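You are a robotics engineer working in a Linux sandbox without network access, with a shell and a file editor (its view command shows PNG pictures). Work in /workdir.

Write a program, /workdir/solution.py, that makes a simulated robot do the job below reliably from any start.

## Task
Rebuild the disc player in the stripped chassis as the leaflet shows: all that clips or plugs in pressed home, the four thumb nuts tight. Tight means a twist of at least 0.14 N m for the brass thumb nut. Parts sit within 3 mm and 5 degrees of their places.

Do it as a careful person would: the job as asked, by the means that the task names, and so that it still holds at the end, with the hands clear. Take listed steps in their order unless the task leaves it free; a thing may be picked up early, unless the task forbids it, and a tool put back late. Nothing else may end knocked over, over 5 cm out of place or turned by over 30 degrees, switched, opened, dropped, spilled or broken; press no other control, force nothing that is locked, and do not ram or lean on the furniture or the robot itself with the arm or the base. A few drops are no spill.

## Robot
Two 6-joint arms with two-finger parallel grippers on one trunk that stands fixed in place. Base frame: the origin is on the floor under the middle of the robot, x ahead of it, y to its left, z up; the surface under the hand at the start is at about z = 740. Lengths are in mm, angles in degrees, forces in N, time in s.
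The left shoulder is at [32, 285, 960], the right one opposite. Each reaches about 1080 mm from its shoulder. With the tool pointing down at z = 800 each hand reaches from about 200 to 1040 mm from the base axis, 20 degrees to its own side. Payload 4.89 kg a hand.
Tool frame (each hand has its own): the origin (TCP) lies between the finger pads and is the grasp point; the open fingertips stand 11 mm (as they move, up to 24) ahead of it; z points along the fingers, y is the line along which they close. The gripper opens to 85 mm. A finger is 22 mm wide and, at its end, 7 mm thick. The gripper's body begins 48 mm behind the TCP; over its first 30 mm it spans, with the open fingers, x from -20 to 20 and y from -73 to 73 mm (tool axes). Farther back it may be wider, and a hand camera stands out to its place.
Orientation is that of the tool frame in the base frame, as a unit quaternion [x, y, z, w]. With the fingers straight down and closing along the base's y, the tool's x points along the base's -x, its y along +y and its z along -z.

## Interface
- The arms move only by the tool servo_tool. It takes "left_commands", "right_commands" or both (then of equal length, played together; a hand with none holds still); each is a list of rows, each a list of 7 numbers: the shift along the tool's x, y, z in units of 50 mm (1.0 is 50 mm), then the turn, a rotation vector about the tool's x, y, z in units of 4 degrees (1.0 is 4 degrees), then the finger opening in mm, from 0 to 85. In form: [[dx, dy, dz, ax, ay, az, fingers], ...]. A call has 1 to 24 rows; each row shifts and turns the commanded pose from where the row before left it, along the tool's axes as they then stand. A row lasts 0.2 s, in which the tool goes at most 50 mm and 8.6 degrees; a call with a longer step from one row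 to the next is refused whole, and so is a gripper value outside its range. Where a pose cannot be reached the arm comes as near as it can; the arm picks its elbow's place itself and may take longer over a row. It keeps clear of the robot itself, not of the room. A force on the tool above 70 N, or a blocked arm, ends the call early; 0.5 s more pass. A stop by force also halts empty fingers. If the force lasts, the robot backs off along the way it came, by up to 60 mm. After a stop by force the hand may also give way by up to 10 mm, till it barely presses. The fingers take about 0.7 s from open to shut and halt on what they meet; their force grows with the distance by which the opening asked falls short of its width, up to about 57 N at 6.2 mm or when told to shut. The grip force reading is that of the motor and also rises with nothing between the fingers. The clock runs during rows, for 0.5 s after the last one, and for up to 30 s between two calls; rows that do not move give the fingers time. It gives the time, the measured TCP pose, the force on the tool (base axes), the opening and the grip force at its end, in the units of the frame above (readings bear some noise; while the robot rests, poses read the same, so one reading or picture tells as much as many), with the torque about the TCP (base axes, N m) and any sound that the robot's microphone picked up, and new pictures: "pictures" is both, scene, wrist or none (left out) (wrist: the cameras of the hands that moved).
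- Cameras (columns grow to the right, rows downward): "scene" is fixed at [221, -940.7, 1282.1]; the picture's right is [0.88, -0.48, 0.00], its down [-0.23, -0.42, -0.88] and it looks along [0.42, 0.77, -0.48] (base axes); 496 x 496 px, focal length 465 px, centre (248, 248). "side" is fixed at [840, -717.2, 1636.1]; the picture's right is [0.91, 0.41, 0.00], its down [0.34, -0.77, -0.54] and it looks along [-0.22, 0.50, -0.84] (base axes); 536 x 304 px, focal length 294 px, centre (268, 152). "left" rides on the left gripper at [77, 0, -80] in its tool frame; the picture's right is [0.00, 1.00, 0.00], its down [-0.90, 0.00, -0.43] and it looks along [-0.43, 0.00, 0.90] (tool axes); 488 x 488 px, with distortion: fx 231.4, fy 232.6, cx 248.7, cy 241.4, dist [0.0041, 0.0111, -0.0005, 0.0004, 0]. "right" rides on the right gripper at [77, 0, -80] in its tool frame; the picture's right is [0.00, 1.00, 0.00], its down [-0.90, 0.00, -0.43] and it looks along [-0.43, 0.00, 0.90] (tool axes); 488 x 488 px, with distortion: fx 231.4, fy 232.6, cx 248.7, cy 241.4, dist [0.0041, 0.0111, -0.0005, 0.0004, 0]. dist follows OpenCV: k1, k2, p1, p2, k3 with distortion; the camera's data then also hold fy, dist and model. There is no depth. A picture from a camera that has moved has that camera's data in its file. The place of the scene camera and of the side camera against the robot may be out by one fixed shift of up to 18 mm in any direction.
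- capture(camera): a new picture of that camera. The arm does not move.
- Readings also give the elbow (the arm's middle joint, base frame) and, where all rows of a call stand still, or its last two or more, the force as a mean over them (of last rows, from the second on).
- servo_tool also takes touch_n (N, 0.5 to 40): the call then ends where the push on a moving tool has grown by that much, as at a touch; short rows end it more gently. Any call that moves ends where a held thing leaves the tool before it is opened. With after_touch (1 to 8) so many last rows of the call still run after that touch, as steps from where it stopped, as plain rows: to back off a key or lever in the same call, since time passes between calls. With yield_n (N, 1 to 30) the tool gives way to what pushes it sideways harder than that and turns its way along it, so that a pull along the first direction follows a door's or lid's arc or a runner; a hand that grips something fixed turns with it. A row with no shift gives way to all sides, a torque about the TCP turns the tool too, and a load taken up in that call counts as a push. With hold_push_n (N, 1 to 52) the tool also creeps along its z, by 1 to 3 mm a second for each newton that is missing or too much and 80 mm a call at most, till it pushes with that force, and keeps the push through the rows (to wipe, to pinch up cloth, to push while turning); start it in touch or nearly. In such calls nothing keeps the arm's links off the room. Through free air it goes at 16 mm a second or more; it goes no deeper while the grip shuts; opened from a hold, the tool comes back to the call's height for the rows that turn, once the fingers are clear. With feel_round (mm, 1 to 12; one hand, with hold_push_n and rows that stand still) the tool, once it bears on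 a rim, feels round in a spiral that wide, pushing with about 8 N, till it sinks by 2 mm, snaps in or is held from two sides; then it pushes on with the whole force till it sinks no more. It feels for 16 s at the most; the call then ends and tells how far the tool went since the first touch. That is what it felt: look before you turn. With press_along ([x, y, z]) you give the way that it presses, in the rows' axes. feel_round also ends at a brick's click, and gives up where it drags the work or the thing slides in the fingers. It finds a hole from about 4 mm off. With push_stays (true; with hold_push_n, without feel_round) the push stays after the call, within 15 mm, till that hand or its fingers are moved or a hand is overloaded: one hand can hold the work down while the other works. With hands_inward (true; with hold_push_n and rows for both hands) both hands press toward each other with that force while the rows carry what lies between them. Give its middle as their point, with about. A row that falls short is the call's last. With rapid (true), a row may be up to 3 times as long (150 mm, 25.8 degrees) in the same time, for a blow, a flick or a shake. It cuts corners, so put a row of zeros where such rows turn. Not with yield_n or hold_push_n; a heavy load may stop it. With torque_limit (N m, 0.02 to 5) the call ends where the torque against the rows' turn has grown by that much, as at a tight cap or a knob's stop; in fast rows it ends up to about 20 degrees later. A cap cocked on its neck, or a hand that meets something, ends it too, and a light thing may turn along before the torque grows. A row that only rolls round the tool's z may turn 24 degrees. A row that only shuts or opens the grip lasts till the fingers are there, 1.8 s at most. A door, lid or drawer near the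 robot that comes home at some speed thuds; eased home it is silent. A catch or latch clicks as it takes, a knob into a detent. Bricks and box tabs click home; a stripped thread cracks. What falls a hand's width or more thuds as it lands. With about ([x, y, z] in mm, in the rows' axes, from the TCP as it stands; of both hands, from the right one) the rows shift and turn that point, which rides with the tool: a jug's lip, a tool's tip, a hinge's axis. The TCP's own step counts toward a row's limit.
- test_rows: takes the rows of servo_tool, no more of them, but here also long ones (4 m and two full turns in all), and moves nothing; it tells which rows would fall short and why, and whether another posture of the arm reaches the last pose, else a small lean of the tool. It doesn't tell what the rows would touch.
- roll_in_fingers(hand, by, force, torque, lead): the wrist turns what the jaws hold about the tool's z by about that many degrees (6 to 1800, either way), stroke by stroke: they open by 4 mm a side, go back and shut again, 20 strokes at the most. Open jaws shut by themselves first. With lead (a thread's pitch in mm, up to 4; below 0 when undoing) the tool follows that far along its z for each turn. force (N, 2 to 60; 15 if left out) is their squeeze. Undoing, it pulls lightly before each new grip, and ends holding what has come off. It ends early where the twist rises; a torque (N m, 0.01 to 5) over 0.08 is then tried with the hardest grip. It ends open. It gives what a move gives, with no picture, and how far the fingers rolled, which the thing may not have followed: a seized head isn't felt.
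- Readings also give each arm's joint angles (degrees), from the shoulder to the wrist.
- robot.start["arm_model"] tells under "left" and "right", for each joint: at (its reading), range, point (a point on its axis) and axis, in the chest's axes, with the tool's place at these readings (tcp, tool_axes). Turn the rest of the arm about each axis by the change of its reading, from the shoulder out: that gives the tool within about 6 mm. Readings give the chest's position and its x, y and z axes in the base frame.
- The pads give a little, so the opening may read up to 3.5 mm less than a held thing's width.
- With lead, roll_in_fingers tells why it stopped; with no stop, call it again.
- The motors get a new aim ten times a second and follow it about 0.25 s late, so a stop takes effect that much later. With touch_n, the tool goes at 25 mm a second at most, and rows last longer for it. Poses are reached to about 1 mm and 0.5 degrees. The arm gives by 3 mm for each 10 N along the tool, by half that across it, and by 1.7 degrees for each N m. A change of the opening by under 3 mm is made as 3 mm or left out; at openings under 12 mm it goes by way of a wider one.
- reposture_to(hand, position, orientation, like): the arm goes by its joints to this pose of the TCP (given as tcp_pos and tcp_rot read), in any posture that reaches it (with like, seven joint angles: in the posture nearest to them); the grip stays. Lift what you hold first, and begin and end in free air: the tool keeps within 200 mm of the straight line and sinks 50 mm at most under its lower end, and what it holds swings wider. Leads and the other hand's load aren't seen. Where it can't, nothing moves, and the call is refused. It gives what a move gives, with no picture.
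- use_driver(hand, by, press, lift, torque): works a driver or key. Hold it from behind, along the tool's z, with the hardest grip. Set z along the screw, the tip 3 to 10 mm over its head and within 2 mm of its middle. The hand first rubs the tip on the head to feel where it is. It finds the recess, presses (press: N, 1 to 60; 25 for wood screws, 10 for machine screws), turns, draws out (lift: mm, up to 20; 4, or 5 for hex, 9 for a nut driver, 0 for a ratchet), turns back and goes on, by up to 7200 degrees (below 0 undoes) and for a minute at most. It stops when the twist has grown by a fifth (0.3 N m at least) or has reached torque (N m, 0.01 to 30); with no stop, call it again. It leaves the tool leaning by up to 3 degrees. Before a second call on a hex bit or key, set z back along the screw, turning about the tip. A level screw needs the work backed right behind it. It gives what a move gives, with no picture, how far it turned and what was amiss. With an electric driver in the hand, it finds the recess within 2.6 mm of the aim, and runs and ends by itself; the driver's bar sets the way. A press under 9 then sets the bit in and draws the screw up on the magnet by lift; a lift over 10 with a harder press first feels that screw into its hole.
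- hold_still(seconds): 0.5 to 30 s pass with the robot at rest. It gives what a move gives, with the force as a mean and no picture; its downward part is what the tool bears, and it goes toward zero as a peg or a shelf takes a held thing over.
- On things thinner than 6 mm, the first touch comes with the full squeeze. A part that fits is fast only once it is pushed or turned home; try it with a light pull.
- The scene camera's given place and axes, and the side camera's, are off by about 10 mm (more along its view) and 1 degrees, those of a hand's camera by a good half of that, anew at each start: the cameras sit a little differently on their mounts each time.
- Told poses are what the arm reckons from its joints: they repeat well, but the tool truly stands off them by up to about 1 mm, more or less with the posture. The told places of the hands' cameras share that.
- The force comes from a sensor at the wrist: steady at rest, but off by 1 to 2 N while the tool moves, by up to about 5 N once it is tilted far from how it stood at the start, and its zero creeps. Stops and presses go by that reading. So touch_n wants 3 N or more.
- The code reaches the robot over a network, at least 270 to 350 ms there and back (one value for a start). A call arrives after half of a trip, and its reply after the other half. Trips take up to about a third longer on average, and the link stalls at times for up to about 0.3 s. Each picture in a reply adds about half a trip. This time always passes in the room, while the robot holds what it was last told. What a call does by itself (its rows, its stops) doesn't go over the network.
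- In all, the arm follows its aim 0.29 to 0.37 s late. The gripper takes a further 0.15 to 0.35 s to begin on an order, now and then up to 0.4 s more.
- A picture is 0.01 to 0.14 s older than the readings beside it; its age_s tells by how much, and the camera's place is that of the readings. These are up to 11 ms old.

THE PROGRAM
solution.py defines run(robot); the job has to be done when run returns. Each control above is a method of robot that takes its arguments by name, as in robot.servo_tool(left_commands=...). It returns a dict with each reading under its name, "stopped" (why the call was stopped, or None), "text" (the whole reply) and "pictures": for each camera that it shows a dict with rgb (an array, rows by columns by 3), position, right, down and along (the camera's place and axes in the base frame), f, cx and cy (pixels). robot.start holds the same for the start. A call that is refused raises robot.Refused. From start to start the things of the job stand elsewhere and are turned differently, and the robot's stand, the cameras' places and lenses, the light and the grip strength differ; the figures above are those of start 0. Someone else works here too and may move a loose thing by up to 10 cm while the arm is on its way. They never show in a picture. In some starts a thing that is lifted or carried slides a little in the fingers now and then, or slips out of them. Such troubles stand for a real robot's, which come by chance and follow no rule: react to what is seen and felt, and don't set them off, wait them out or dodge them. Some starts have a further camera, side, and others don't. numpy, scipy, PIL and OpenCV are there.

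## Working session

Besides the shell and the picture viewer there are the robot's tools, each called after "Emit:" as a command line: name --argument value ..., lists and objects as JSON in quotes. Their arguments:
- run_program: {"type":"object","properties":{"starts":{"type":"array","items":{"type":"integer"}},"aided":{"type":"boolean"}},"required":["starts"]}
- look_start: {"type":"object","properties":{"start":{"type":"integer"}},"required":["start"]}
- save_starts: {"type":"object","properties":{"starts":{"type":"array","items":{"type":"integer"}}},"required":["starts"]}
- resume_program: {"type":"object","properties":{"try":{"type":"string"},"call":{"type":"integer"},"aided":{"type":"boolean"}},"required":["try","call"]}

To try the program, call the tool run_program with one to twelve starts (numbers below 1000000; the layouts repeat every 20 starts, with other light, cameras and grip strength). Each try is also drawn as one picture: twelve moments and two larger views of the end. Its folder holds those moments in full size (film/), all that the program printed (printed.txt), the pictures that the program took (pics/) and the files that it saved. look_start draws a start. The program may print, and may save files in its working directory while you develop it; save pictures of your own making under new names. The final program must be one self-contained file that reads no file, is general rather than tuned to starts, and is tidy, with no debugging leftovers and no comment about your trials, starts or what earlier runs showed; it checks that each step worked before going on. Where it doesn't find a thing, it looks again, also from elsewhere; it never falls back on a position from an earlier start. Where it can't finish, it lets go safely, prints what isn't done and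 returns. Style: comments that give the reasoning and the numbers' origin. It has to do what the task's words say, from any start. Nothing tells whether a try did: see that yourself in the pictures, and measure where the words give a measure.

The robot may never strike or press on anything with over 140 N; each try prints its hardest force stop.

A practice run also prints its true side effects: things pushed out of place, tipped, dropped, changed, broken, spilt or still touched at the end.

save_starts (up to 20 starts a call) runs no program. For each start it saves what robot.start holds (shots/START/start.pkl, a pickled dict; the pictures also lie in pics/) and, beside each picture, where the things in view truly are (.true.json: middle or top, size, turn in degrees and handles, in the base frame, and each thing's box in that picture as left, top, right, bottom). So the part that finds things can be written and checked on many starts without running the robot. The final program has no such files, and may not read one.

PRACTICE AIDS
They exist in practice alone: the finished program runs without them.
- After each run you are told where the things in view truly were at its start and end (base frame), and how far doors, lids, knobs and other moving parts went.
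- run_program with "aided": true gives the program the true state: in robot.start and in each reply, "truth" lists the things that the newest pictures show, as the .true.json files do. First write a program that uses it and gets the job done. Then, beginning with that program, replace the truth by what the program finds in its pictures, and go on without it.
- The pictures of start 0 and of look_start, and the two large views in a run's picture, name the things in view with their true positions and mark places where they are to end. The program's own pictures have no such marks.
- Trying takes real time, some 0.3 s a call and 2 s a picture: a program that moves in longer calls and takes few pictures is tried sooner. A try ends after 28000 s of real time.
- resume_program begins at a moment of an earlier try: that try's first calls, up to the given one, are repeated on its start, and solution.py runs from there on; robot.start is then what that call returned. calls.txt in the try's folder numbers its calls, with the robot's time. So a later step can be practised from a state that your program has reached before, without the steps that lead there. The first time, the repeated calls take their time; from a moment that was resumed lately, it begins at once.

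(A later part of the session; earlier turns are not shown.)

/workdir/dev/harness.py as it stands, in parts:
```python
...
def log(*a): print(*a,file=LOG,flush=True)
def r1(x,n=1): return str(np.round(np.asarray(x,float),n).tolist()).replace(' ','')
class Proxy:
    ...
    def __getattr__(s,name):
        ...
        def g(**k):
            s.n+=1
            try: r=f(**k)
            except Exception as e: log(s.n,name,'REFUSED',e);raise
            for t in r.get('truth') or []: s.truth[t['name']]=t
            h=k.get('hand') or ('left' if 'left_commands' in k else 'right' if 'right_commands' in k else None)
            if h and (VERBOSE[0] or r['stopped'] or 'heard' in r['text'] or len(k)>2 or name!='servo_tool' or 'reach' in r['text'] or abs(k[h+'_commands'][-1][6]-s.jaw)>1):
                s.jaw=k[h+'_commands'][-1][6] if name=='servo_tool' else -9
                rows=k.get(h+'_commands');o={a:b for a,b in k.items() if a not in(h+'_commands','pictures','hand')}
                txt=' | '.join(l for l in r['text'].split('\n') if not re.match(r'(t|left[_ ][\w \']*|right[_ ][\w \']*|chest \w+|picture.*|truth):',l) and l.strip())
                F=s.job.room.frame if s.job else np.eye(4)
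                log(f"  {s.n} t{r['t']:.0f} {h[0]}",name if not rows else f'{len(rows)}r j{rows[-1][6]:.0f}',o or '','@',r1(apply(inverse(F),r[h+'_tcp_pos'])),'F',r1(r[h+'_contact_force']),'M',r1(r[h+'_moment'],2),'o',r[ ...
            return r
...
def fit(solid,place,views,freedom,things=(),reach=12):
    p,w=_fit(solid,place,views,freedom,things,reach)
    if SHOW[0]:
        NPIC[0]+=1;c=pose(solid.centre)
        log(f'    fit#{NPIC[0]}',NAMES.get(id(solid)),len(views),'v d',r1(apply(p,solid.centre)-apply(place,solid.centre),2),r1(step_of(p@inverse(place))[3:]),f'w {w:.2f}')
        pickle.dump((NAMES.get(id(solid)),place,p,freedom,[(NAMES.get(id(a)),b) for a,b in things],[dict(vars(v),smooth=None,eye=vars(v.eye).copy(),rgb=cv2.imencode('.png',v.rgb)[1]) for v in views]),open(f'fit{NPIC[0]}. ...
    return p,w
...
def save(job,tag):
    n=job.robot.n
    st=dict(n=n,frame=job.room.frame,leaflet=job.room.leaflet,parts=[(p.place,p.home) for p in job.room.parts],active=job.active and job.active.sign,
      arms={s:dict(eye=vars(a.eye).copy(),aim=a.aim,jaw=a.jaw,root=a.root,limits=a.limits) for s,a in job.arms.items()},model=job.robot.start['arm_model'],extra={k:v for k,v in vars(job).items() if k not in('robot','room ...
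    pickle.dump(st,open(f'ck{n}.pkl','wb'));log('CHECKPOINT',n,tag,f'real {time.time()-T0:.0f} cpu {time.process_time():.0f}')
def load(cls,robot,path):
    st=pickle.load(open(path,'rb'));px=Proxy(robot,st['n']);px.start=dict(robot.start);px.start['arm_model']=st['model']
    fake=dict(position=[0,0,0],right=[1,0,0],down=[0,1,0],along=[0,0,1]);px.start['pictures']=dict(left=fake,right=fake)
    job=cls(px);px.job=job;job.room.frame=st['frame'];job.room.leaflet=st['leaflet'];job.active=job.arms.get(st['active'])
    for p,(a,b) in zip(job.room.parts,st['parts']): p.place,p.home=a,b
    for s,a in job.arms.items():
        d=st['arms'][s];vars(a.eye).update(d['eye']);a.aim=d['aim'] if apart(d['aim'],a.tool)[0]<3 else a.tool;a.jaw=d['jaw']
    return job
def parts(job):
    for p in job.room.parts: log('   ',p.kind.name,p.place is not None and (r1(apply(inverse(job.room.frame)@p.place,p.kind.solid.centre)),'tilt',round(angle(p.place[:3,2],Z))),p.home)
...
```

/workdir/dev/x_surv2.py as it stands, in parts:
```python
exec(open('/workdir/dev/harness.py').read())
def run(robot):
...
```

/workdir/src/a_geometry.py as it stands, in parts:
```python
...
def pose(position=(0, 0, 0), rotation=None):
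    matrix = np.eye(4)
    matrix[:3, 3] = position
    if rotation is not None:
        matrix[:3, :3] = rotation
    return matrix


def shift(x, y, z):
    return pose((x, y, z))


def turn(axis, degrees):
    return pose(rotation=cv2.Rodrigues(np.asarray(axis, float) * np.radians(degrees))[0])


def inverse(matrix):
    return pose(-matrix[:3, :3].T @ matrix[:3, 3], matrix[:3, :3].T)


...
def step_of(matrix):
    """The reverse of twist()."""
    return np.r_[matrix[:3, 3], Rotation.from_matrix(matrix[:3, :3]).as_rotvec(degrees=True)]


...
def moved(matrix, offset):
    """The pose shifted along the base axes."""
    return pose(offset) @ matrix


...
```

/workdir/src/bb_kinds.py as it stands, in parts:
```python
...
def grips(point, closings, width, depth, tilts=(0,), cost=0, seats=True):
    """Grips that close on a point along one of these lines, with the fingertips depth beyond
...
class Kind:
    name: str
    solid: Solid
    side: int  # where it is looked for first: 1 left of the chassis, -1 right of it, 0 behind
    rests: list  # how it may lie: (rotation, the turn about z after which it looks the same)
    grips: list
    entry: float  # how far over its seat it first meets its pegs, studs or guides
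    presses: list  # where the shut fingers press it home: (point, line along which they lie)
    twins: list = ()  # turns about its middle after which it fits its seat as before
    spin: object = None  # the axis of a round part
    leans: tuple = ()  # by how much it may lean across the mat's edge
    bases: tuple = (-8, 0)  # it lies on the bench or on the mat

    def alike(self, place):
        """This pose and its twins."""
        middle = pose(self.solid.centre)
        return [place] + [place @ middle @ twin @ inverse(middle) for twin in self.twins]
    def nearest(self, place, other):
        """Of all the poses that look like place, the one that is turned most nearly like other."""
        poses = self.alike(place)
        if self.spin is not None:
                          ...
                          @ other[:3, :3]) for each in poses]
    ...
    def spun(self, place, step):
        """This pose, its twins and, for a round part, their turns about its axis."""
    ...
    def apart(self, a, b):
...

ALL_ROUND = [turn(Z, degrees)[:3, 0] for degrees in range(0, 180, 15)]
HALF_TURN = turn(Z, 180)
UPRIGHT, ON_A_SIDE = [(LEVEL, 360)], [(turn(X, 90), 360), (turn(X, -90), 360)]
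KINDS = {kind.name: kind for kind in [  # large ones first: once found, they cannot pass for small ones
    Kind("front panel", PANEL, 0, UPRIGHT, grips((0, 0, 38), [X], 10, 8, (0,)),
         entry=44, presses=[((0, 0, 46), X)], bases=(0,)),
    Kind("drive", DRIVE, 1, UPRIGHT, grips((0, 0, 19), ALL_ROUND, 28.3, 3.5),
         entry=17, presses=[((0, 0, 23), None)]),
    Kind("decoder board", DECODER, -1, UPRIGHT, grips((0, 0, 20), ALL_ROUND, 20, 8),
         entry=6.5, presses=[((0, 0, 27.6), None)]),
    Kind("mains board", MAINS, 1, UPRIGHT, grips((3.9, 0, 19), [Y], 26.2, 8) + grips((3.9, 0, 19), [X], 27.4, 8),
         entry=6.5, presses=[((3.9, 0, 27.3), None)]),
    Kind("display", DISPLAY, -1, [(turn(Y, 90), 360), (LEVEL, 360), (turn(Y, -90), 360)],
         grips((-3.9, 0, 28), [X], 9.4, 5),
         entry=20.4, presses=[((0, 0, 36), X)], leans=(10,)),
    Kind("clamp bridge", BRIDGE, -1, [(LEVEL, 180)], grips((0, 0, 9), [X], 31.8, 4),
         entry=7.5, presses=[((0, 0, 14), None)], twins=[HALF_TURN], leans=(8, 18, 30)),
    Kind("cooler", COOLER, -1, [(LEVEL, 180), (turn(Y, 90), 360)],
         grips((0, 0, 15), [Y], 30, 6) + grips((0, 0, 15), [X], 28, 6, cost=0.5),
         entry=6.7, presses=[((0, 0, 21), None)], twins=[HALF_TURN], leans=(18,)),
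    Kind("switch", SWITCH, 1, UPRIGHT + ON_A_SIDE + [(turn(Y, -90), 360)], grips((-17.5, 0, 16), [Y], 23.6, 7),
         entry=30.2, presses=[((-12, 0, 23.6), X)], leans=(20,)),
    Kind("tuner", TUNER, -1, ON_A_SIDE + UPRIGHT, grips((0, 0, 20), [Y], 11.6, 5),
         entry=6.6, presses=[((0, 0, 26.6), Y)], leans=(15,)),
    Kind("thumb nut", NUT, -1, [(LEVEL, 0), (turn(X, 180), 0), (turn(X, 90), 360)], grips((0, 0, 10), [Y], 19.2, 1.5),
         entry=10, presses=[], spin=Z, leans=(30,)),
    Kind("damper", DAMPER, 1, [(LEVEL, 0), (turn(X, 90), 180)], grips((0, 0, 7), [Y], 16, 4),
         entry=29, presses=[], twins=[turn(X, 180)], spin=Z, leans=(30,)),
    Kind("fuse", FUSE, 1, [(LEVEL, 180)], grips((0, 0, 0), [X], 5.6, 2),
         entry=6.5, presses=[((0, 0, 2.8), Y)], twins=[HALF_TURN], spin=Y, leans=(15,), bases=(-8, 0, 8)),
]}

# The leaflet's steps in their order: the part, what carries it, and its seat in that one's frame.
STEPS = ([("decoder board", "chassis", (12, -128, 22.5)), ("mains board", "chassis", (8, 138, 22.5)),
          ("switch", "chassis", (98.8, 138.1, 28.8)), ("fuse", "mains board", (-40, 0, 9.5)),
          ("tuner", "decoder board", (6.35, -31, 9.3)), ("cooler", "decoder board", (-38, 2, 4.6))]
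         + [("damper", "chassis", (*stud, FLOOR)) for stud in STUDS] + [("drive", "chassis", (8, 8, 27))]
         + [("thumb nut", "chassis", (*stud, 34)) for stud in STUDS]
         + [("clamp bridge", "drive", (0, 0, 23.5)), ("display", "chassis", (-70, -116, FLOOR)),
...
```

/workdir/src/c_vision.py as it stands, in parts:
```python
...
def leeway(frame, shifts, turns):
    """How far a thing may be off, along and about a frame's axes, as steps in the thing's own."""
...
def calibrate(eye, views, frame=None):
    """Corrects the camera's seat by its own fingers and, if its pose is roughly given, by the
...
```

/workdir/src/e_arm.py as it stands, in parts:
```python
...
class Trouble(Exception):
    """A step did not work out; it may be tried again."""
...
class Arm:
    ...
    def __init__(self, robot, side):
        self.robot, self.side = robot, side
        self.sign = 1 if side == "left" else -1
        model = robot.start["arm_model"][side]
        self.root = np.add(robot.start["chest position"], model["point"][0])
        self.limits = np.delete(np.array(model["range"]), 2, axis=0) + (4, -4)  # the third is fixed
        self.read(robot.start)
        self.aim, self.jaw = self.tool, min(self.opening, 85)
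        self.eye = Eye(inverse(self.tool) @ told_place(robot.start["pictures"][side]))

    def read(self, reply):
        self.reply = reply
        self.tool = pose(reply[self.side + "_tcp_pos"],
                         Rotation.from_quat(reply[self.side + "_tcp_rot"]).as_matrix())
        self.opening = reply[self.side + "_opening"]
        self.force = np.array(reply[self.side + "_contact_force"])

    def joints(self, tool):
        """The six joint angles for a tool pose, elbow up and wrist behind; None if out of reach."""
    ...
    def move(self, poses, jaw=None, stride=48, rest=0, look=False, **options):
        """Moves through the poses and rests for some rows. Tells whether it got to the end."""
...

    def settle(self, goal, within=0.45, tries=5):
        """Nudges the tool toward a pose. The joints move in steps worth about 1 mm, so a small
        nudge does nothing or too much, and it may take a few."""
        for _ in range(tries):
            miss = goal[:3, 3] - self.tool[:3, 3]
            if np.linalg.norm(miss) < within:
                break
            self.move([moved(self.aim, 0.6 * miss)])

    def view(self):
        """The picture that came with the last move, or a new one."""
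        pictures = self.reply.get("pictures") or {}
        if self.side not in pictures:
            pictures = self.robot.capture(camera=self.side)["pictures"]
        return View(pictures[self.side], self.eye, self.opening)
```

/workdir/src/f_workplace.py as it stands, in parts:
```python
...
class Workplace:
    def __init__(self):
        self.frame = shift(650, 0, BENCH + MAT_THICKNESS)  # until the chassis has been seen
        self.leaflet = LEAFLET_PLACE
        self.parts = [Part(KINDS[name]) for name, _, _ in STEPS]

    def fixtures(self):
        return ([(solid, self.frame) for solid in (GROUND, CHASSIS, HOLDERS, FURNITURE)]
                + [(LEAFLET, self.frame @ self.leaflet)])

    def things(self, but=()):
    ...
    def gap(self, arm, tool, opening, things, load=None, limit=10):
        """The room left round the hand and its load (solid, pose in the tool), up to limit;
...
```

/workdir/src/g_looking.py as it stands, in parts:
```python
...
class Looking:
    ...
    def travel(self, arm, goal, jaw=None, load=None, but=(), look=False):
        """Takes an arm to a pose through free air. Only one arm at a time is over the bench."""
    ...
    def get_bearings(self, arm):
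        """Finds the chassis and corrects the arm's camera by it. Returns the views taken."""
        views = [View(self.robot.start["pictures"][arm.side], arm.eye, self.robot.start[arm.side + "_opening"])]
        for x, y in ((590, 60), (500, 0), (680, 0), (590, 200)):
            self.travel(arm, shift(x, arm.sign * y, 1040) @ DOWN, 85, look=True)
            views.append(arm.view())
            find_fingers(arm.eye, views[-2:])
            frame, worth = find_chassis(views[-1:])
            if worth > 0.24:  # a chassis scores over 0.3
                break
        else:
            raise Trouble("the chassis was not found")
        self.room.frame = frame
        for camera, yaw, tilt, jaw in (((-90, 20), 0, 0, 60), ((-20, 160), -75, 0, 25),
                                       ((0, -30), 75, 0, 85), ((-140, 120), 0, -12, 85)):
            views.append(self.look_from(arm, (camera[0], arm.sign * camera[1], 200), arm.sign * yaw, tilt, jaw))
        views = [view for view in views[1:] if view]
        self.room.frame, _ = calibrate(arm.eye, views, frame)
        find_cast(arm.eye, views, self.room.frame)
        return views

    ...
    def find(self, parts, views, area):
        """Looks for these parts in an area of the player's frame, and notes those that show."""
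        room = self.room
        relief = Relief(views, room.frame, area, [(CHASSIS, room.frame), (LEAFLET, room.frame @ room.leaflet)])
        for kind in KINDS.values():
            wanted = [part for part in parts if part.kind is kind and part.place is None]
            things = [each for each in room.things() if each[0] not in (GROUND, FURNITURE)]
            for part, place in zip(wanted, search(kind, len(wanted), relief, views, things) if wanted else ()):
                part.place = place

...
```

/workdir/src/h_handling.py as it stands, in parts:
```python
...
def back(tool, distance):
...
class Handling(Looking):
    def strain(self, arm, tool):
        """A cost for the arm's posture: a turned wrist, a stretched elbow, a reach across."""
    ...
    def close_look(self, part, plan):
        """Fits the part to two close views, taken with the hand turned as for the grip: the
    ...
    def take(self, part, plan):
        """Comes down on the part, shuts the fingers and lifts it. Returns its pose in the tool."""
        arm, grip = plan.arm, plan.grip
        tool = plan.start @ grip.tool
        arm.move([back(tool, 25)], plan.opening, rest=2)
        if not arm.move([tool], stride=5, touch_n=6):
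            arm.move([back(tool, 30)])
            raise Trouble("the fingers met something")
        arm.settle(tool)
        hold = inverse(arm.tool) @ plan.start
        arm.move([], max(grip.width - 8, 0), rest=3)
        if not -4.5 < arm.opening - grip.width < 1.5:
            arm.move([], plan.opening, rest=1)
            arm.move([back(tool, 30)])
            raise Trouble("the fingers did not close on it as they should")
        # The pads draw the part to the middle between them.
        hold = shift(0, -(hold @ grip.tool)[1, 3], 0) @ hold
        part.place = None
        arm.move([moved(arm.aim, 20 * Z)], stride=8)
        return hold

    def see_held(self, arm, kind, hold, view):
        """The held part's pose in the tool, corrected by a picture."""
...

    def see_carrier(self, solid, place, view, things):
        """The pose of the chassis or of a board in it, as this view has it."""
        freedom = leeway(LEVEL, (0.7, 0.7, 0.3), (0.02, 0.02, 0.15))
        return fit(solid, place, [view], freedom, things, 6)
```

View /workdir/view/a.png

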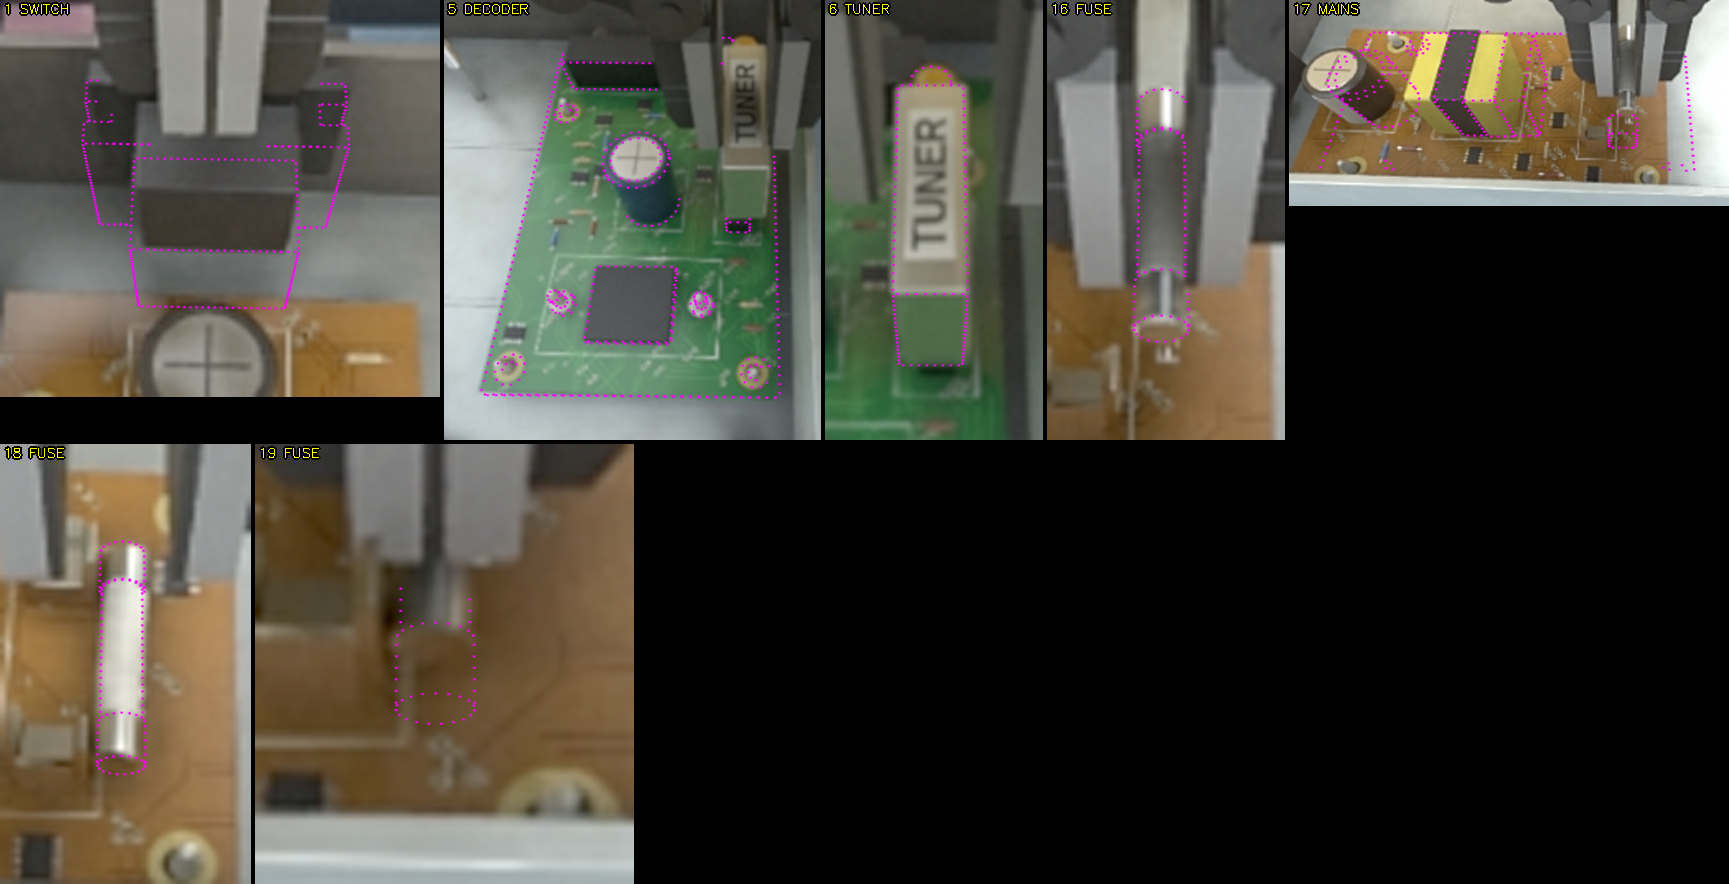

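View /workdir/runs/015_start11/film.png

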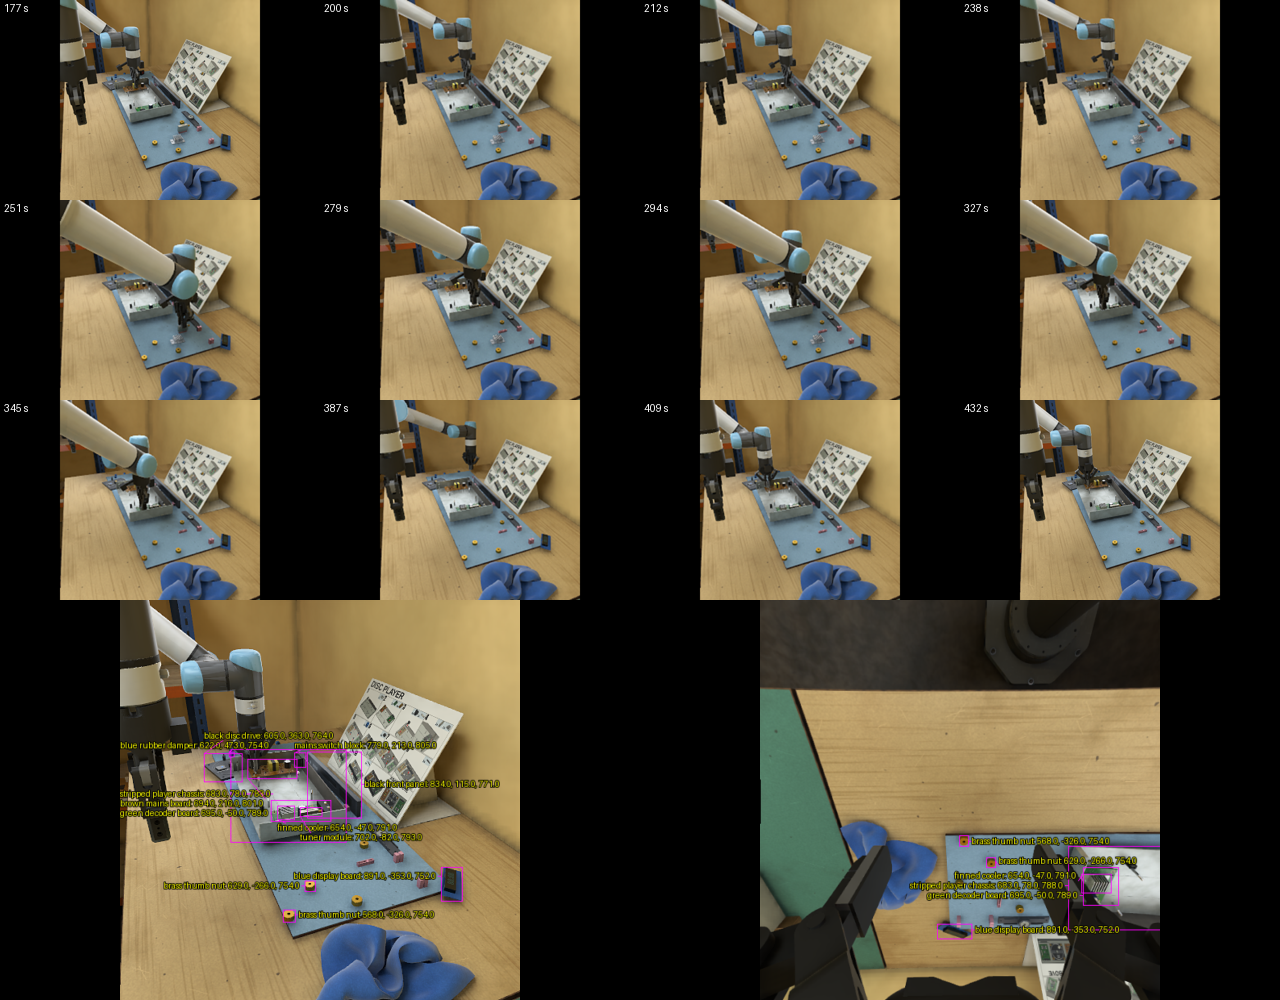

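```bash
cd /workdir
python - <<'E'
p='src/bb_kinds.py';s=open(p).read()
i=s.index('ALL_ROUND = ');j=s.index("# The leaflet's steps")
s=s[:i]+'''ALL_ROUND = [turn(Z, degrees)[:3, 0] for degrees in range(0, 180, 15)]
HALF_TURN = turn(Z, 180)
UPRIGHT, ON_A_SIDE = [(LEVEL, 360)], [(turn(X, 90), 360), (turn(X, -90), 360)]
KINDS = {kind.name: kind for kind in [  # large ones first: once found, they cannot pass for small ones
    Kind("front panel", PANEL, 0, UPRIGHT, grips((0, 0, 38), [X], 10, 8),
         entry=44, top=((0, 0, 46), [Y]), bases=(0,)),
    Kind("drive", DRIVE, 1, UPRIGHT, grips((0, 0, 19), ALL_ROUND, 28.3, 3.5), entry=17),
    Kind("decoder board", DECODER, -1, UPRIGHT, grips((0, 0, 20), ALL_ROUND, 20, 8),
         entry=6.5, catch=1.5, top=((0, 0, 27.6), ALL_ROUND)),
    Kind("mains board", MAINS, 1, UPRIGHT, grips((3.9, 0, 19), [Y], 26.2, 8) + grips((3.9, 0, 19), [X], 27.4, 8),
         entry=6.5, catch=1.5, top=((3.9, 0, 27.3), ALL_ROUND)),
    Kind("display", DISPLAY, -1, [(turn(Y, 90), 360), (LEVEL, 360), (turn(Y, -90), 360)],
         grips((-3.9, 0, 28), [X], 9.4, 5),
         entry=20.4, top=((0, 0, 36), [Y]), leans=(10,)),
    Kind("clamp bridge", BRIDGE, -1, [(LEVEL, 180)], grips((0, 0, 9), [X], 31.8, 4),
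         entry=7.5, catch=1.5, top=((0, 0, 14), ALL_ROUND), twins=[HALF_TURN], leans=(8, 18, 30)),
    Kind("cooler", COOLER, -1, [(LEVEL, 180), (turn(Y, 90), 360)],
         grips((0, 0, 15), [Y], 30, 6) + grips((0, 0, 15), [X], 28, 6, cost=0.5),
         entry=6.7, catch=1.5, top=((0, 0, 21), [X, Y]), twins=[HALF_TURN], leans=(18,)),
    Kind("switch", SWITCH, 1, UPRIGHT + ON_A_SIDE + [(turn(Y, -90), 360)], grips((-17.5, 0, 16), [Y], 23.6, 7),
         entry=30.2, leans=(20,)),
    Kind("tuner", TUNER, -1, ON_A_SIDE + UPRIGHT, grips((-3, 0, 25), [Y], 11.6, 1.5),
         entry=6.6, catch=4, top=((0, 0, 26.6), [X, Y]), leans=(15,)),
    Kind("thumb nut", NUT, -1, [(LEVEL, 0), (turn(X, 180), 0), (turn(X, 90), 360)], grips((0, 0, 10), [Y], 19.2, 1.5),
         entry=10, spin=Z, leans=(30,)),
    Kind("damper", DAMPER, 1, [(LEVEL, 0), (turn(X, 90), 180)], grips((0, 0, 7), [Y], 16, 4),
         entry=29, squeeze=2, twins=[turn(X, 180)], spin=Z, leans=(30,)),
    Kind("fuse", FUSE, 1, [(LEVEL, 180)], grips((0, 0, 0), [X], 5.6, 2),
         entry=6.5, catch=5, top=((0, 0, 2.8), [Y]), twins=[HALF_TURN], spin=Y, leans=(15,), bases=(-8, 0, 8)),
]}

'''+s[j:]
s=s.replace('''    presses: list  # where the shut fingers press it home: (point, line along which they lie)
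''','''    catch: float = 0  # how far over its seat its clips hold it up until it is pressed; 0: it has none
    top: tuple = ()  # where the shut fingers press it, and the lines along which they may close
    squeeze: float = 85  # by how much the opening that is asked falls short of its width
''')
open(p,'w').write(s)

p='src/f_workplace.py';s=open(p).read()
s=s.replace('''        self.frame = shift(650, 0, BENCH + MAT_THICKNESS)  # until the chassis has been seen
''','''        # The frame is where the chassis stood at first; the chassis itself is loose and may shift.
        self.frame = self.chassis = shift(650, 0, BENCH + MAT_THICKNESS)  # until it has been seen
''')
s=s.replace('''        return ([(solid, self.frame) for solid in (GROUND, CHASSIS, HOLDERS, FURNITURE)]
                + [(LEAFLET, self.frame @ self.leaflet)])
''','''        return ([(solid, self.frame) for solid in (GROUND, HOLDERS, FURNITURE)]
                + [(CHASSIS, self.chassis), (LEAFLET, self.frame @ self.leaflet)])

    def move_chassis(self, place):
        for part in self.parts:
            if part.home:
                part.place = place @ inverse(self.chassis) @ part.place
        self.chassis = place
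''')
open(p,'w').write(s)

p='src/g_looking.py';s=open(p).read()
s=s.replace("        self.room.frame = frame\n","        self.room.frame = self.room.chassis = frame\n")
s=s.replace("        self.room.frame, _ = calibrate(arm.eye, views, frame)\n","        self.room.frame = self.room.chassis = calibrate(arm.eye, views, frame)[0]\n")
s=s.replace("[(CHASSIS, room.frame), (LEAFLET","[(CHASSIS, room.chassis), (LEAFLET")
open(p,'w').write(s)

p='src/e_arm.py';s=open(p).read()
s=s.replace('''        self.read(robot.start)
''','''        self.snaps = 0
        self.read(robot.start)
''')
s=s.replace('''        self.force = np.array(reply[self.side + "_contact_force"])
''','''        self.force = np.array(reply[self.side + "_contact_force"])
        self.snaps += any(line.startswith("heard") and "snap" in line for line in reply["text"].splitlines())
''')
s=s.replace('''    def settle(self, goal, within=0.45, tries=5):
        """Nudges the tool toward a pose. The joints move in steps worth about 1 mm, so a small
        nudge does nothing or too much, and it may take a few."""
        for _ in range(tries):
            miss = goal[:3, 3] - self.tool[:3, 3]
            if np.linalg.norm(miss) < within:
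                break
''','''    def settle(self, goal, within):
        """Nudges the tool toward a pose. The joints move in steps worth about 1 mm, so a small
        nudge does nothing or too much, and it may take a few."""
        for _ in range(4):
            miss = goal[:3, 3] - self.tool[:3, 3]
            if (np.abs(miss) < within).all():
                break
''')
s=s.replace('''    def view(self):''','''    def lower(self, distance, force=5, **options):
        """Goes straight down, at 10 mm a second, till it touches. Tells whether it did."""
        return not self.move([moved(self.aim, -distance * Z)], stride=2, touch_n=force, **options)

    def push(self, force, rows=4, **options):
        """Presses straight down, however the tool leans."""
        self.move([], rest=rows, hold_push_n=force, press_along=list(-self.aim[2, :3]), **options)

    def view(self):''')
open(p,'w').write(s)

p='src/h_handling.py';s=open(p).read()
s=s.replace("        arm.settle(tool)\n","        arm.settle(tool, (1.2, 1.2, 0.7))\n")
s=s.replace("arm.move([], max(grip.width - 8, 0), rest=3)","arm.move([], grip.width - part.kind.squeeze, rest=3)")
s=s[:s.index("\n    def see_carrier")]
open(p,'w').write(s)

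p='dev/harness.py';s=open(p).read()
s=s.replace("frame=job.room.frame,leaflet","frame=job.room.frame,chassis=job.room.chassis,leaflet")
s=s.replace("job.room.frame=st['frame'];","job.room.frame=st['frame'];job.room.chassis=st.get('chassis',st['frame']);")
s=s.replace("picture.*|truth):","picture.*|truth|stops so far):")
s=s.replace("txt[:400].replace(","re.sub(r'stopped in row (\\d+) \\(\\w+ hand\\):',r'r\\1',txt)[:500].replace(")
s=s.replace("if a not in(h+'_commands','pictures','hand')","if a not in(h+'_commands','pictures','hand','press_along')")
open(p,'w').write(s)
E
cat > src/i_fitting.py <<'E'
# ---------------------------------------------------------------------------------------------
# Putting parts in
# ---------------------------------------------------------------------------------------------

class Fitting(Handling):
    def carrier(self, step):
        return next((part for part in self.room.parts if part.kind.name == step[1]), None)

    def seat(self, step):
        carrier = self.carrier(step)
        return (carrier.place if carrier else self.room.chassis) @ shift(*step[2])

    def goals(self, kind, step):
        return [(0, goal) for goal in kind.spun(self.seat(step), 30)]

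    def see_seat(self, step, view, load):
        """Corrects the poses of the chassis and of the part's carrier by a view from over the seat."""
        room, carrier = self.room, self.carrier(step)
        things = [each for each in room.things() if each[0] not in (GROUND, CHASSIS)] + [load]
        for shifts, turns, reach in (((1, 1, 0.3), 0.2, 8), ((5, 5, 0.3), 1, 24)):
            place, worth = fit(CHASSIS, room.chassis, [view], leeway(LEVEL, shifts, (0.02, 0.02, turns)), things, reach)
            if worth > 0.3:
                break
        else:
            raise Trouble("the chassis is not where it was")
        room.move_chassis(place)
        if carrier:
            place, worth = fit(carrier.kind.solid, carrier.place, [view], leeway(LEVEL, (0.5, 0.5, 0.3), (0.02, 0.02, 0.15)),
                               room.things(but=[carrier])[1:] + [load], 6)
            carrier.place = place

    def line_up(self, step, kind, plan, hold):
        """Brings a held part just over its seat. Returns the tool's pose with the part in it."""
        arm, turned = plan.arm, inverse(self.seat(step)) @ plan.goal
        self.travel(arm, moved(plan.goal, Z * (kind.entry + 6)) @ inverse(hold), load=(kind.solid, hold), look=True)
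        view = arm.view()
        hold, worth = self.see_held(arm, kind, hold, view)
        self.see_seat(step, view, (kind.solid, view.tool @ hold))
        seated = kind.nearest(self.seat(step) @ turned, arm.tool @ hold) @ inverse(hold)
        over = moved(seated, Z * (kind.entry + 2.5))
        arm.move([over])
        arm.settle(over, (0.4, 0.4, 1.5))
        return seated

    def sink(self, arm, kind, seated):
        """Lowers a held part till it rests on its seat or on its clips."""
        def height():
            return arm.tool[2, 3] - seated[2, 3]

        for _ in range(3):
            arm.lower(height() + 4)
            if height() < kind.catch + 2:
                return
            arm.push(10, feel_round=3)
            if height() < kind.catch + 2:
                return
        raise Trouble("it does not go in")

    def press(self, arm, forces, lowest):
        """Raises the push step by step until a clip snaps: the jolt that follows is about twice
        the push. Gives up where the tool sinks below lowest, as when the fingers slide."""
        snaps = arm.snaps
        for force in forces:
            arm.push(force)
            if arm.snaps > snaps or arm.tool[2, 3] < lowest or arm.reply["stopped"]:
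                break

    def press_top(self, arm, part, forces):
        """Presses on a part with the tips of the shut fingers."""
        point, lines = part.kind.top
        things = self.room.things(but=[part])
        tools = [part.place @ grip.tool for grip in grips(point, lines, 0, 0)]
        tool = min(tools, key=lambda each: self.strain(arm, each) + apart(each, arm.aim)[1] / 90
                   - self.room.gap(arm, each, 0, things, limit=2))
        over = moved(tool, Z * (part.kind.catch + 6))
        self.travel(arm, moved(over, 10 * Z), 0)
        arm.move([over], rest=1)
        arm.settle(over, (0.8, 0.8, 2))
        arm.lower(part.kind.catch + 9)
        self.press(arm, forces, tool[2, 3] - 2)
        height = arm.tool[2, 3] - tool[2, 3]
        arm.move([moved(arm.aim, 25 * Z)])
        return height

    def let_go(self, arm, plan):
        arm.move([], plan.grip.width + 4.5, rest=2)
        arm.move([back(arm.aim, 30)], stride=10, look=True)
E
cat > dev/x_1.py <<'E'
exec(open('/workdir/dev/harness.py').read())
def rel(arm,tool,t=''): log('     off seat',t,r1(arm.tool[:3,3]-tool[:3,3]),r1(step_of(arm.tool@inverse(tool))[3:]))
def upto_hover(job,k,part=None):
    step=STEPS[k];K=KINDS[step[0]];goals=job.goals(K,step)
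    t=time.time();plans=[(job.plan(p,goals,K.grips),p) for p in job.room.parts if p.kind is K and not p.home and p.place is not None]
    plan,part=min([p for p in plans if p[0]],key=lambda p:p[0].cost)
    log('plan',K.name,plan and (round(plan.cost,2),plan.arm.side,plan.opening),round(time.time()-t,1))
    job.close_look(part,plan);plan=job.plan(part,goals,K.grips,[plan.arm]);arm=plan.arm
    hold=job.take(part,plan)
    seated=job.line_up(step,K,plan,hold);rel(arm,seated)
    return part,plan,arm,seated
def simple(job,k,push=(12,)):
    save(job,k);part,plan,arm,seated=upto_hover(job,k);K=part.kind;n=arm.snaps
    job.sink(arm,K,seated);rel(arm,seated,'sunk')
    job.press(arm,push,seated[2,3]-1.5);rel(arm,seated,'pushed')
    job.let_go(arm,plan);part.place=job.seat(STEPS[k]);part.home=True
    fit(K.solid,part.place,[arm.view()],leeway(LEVEL,(1,1,2),(1,1,1)),job.room.things(but=[part])[1:])
    if K.catch and arm.snaps==n:
        log('top',job.press_top(arm,part,range(8,53,4) if k==3 else range(28,53,4)))
    return part
E
cat > dev/x_2.py <<'E'
exec(open('/workdir/dev/x_1.py').read())
def run(robot):
    job=load(Fitting,robot,'/workdir/runs/014_start11/ck88.pkl');SHOW[0]=1;parts(job)
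    simple(job,3,(5,))
    for k in(4,5): simple(job,k,range(10,35,6))
    for k in(6,7): simple(job,k,(8,))
    save(job,'end')
E
```

```text
(no output)
```

Emit:
resume_program --try "014_start11" --call 88

```text
start 11: the program ran to its end; ended at 444 s after 95 calls; force stops 1, the hardest at 81 N; side effects: none; picture: runs/016_start11/film.png
truly, at the start (base frame, mm): stripped player chassis middle [677.0, 75.0, 777.0], turned -90.0 degrees; mains switch block middle [802.0, 466.0, 762.0], turned -142.0 degrees; blue rubber damper middle [622.0, 473.0, 754.0], turned -70.0 degrees; blue rubber damper middle [629.0, 508.0, 754.0], turned -104.0 degrees; blue rubber damper middle [694.0, 524.0, 749.0], turned 161.0 degrees; blue rubber damper middle [802.0, 527.0, 747.0], turned -1.0 degrees; black disc drive middle [605.0, 363.0, 764.0], turned 104.0 degrees; blue display board middle [889.0, -353.0, 752.0], turned 50.0 degrees; black front panel middle [834.0, 115.0, 771.0], turned -90.0 degrees; brown mains board middle [784.0, 365.0, 762.0], turned 0.0 degrees; green decoder board middle [650.0, -187.0, 762.0], turned -90.0 degrees; white ceramic fuse middle [876.0, 475.0, 751.0], turned 44.0 degrees; finned cooler middle [717.0, -281.0, 758.0], turned -6.0 degrees; tuner module middle [766.0, -237.0, 766.0], turned -90.0 degrees; brass thumb nut middle [629.0, -266.0, 754.0], turned -15.0 degrees; brass thumb nut middle [568.0, -326.0, 754.0], turned -150.0 degrees
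truly, at the end (base frame, mm): stripped player chassis middle [678.0, 75.0, 777.0], turned -90.0 degrees; mains switch block middle [770.0, 213.0, 791.0], turned -90.0 degrees; blue rubber damper middle [736.0, 27.0, 793.0], turned -80.0 degrees; blue rubber damper middle [630.0, 508.0, 754.0], turned -103.0 degrees; blue rubber damper middle [694.0, 524.0, 749.0], turned 161.0 degrees; blue rubber damper middle [802.0, 527.0, 747.0], turned -1.0 degrees; black disc drive middle [605.0, 363.0, 764.0], turned 104.0 degrees; blue display board middle [891.0, -353.0, 752.0], turned 50.0 degrees; black front panel middle [834.0, 115.0, 771.0], turned -90.0 degrees; brown mains board middle [686.0, 213.0, 785.0], turned -90.0 degrees; green decoder board middle [693.0, -53.0, 785.0], turned -90.0 degrees; white ceramic fuse middle [646.0, 214.0, 782.0], turned -90.0 degrees; finned cooler middle [652.0, -51.0, 786.0], turned -90.0 degrees; tuner module middle [701.0, -84.0, 790.0], turned -90.0 degrees; brass thumb nut middle [629.0, -266.0, 754.0], turned -15.0 degrees; brass thumb nut middle [568.0, -326.0, 754.0], turned -150.0 degrees
```

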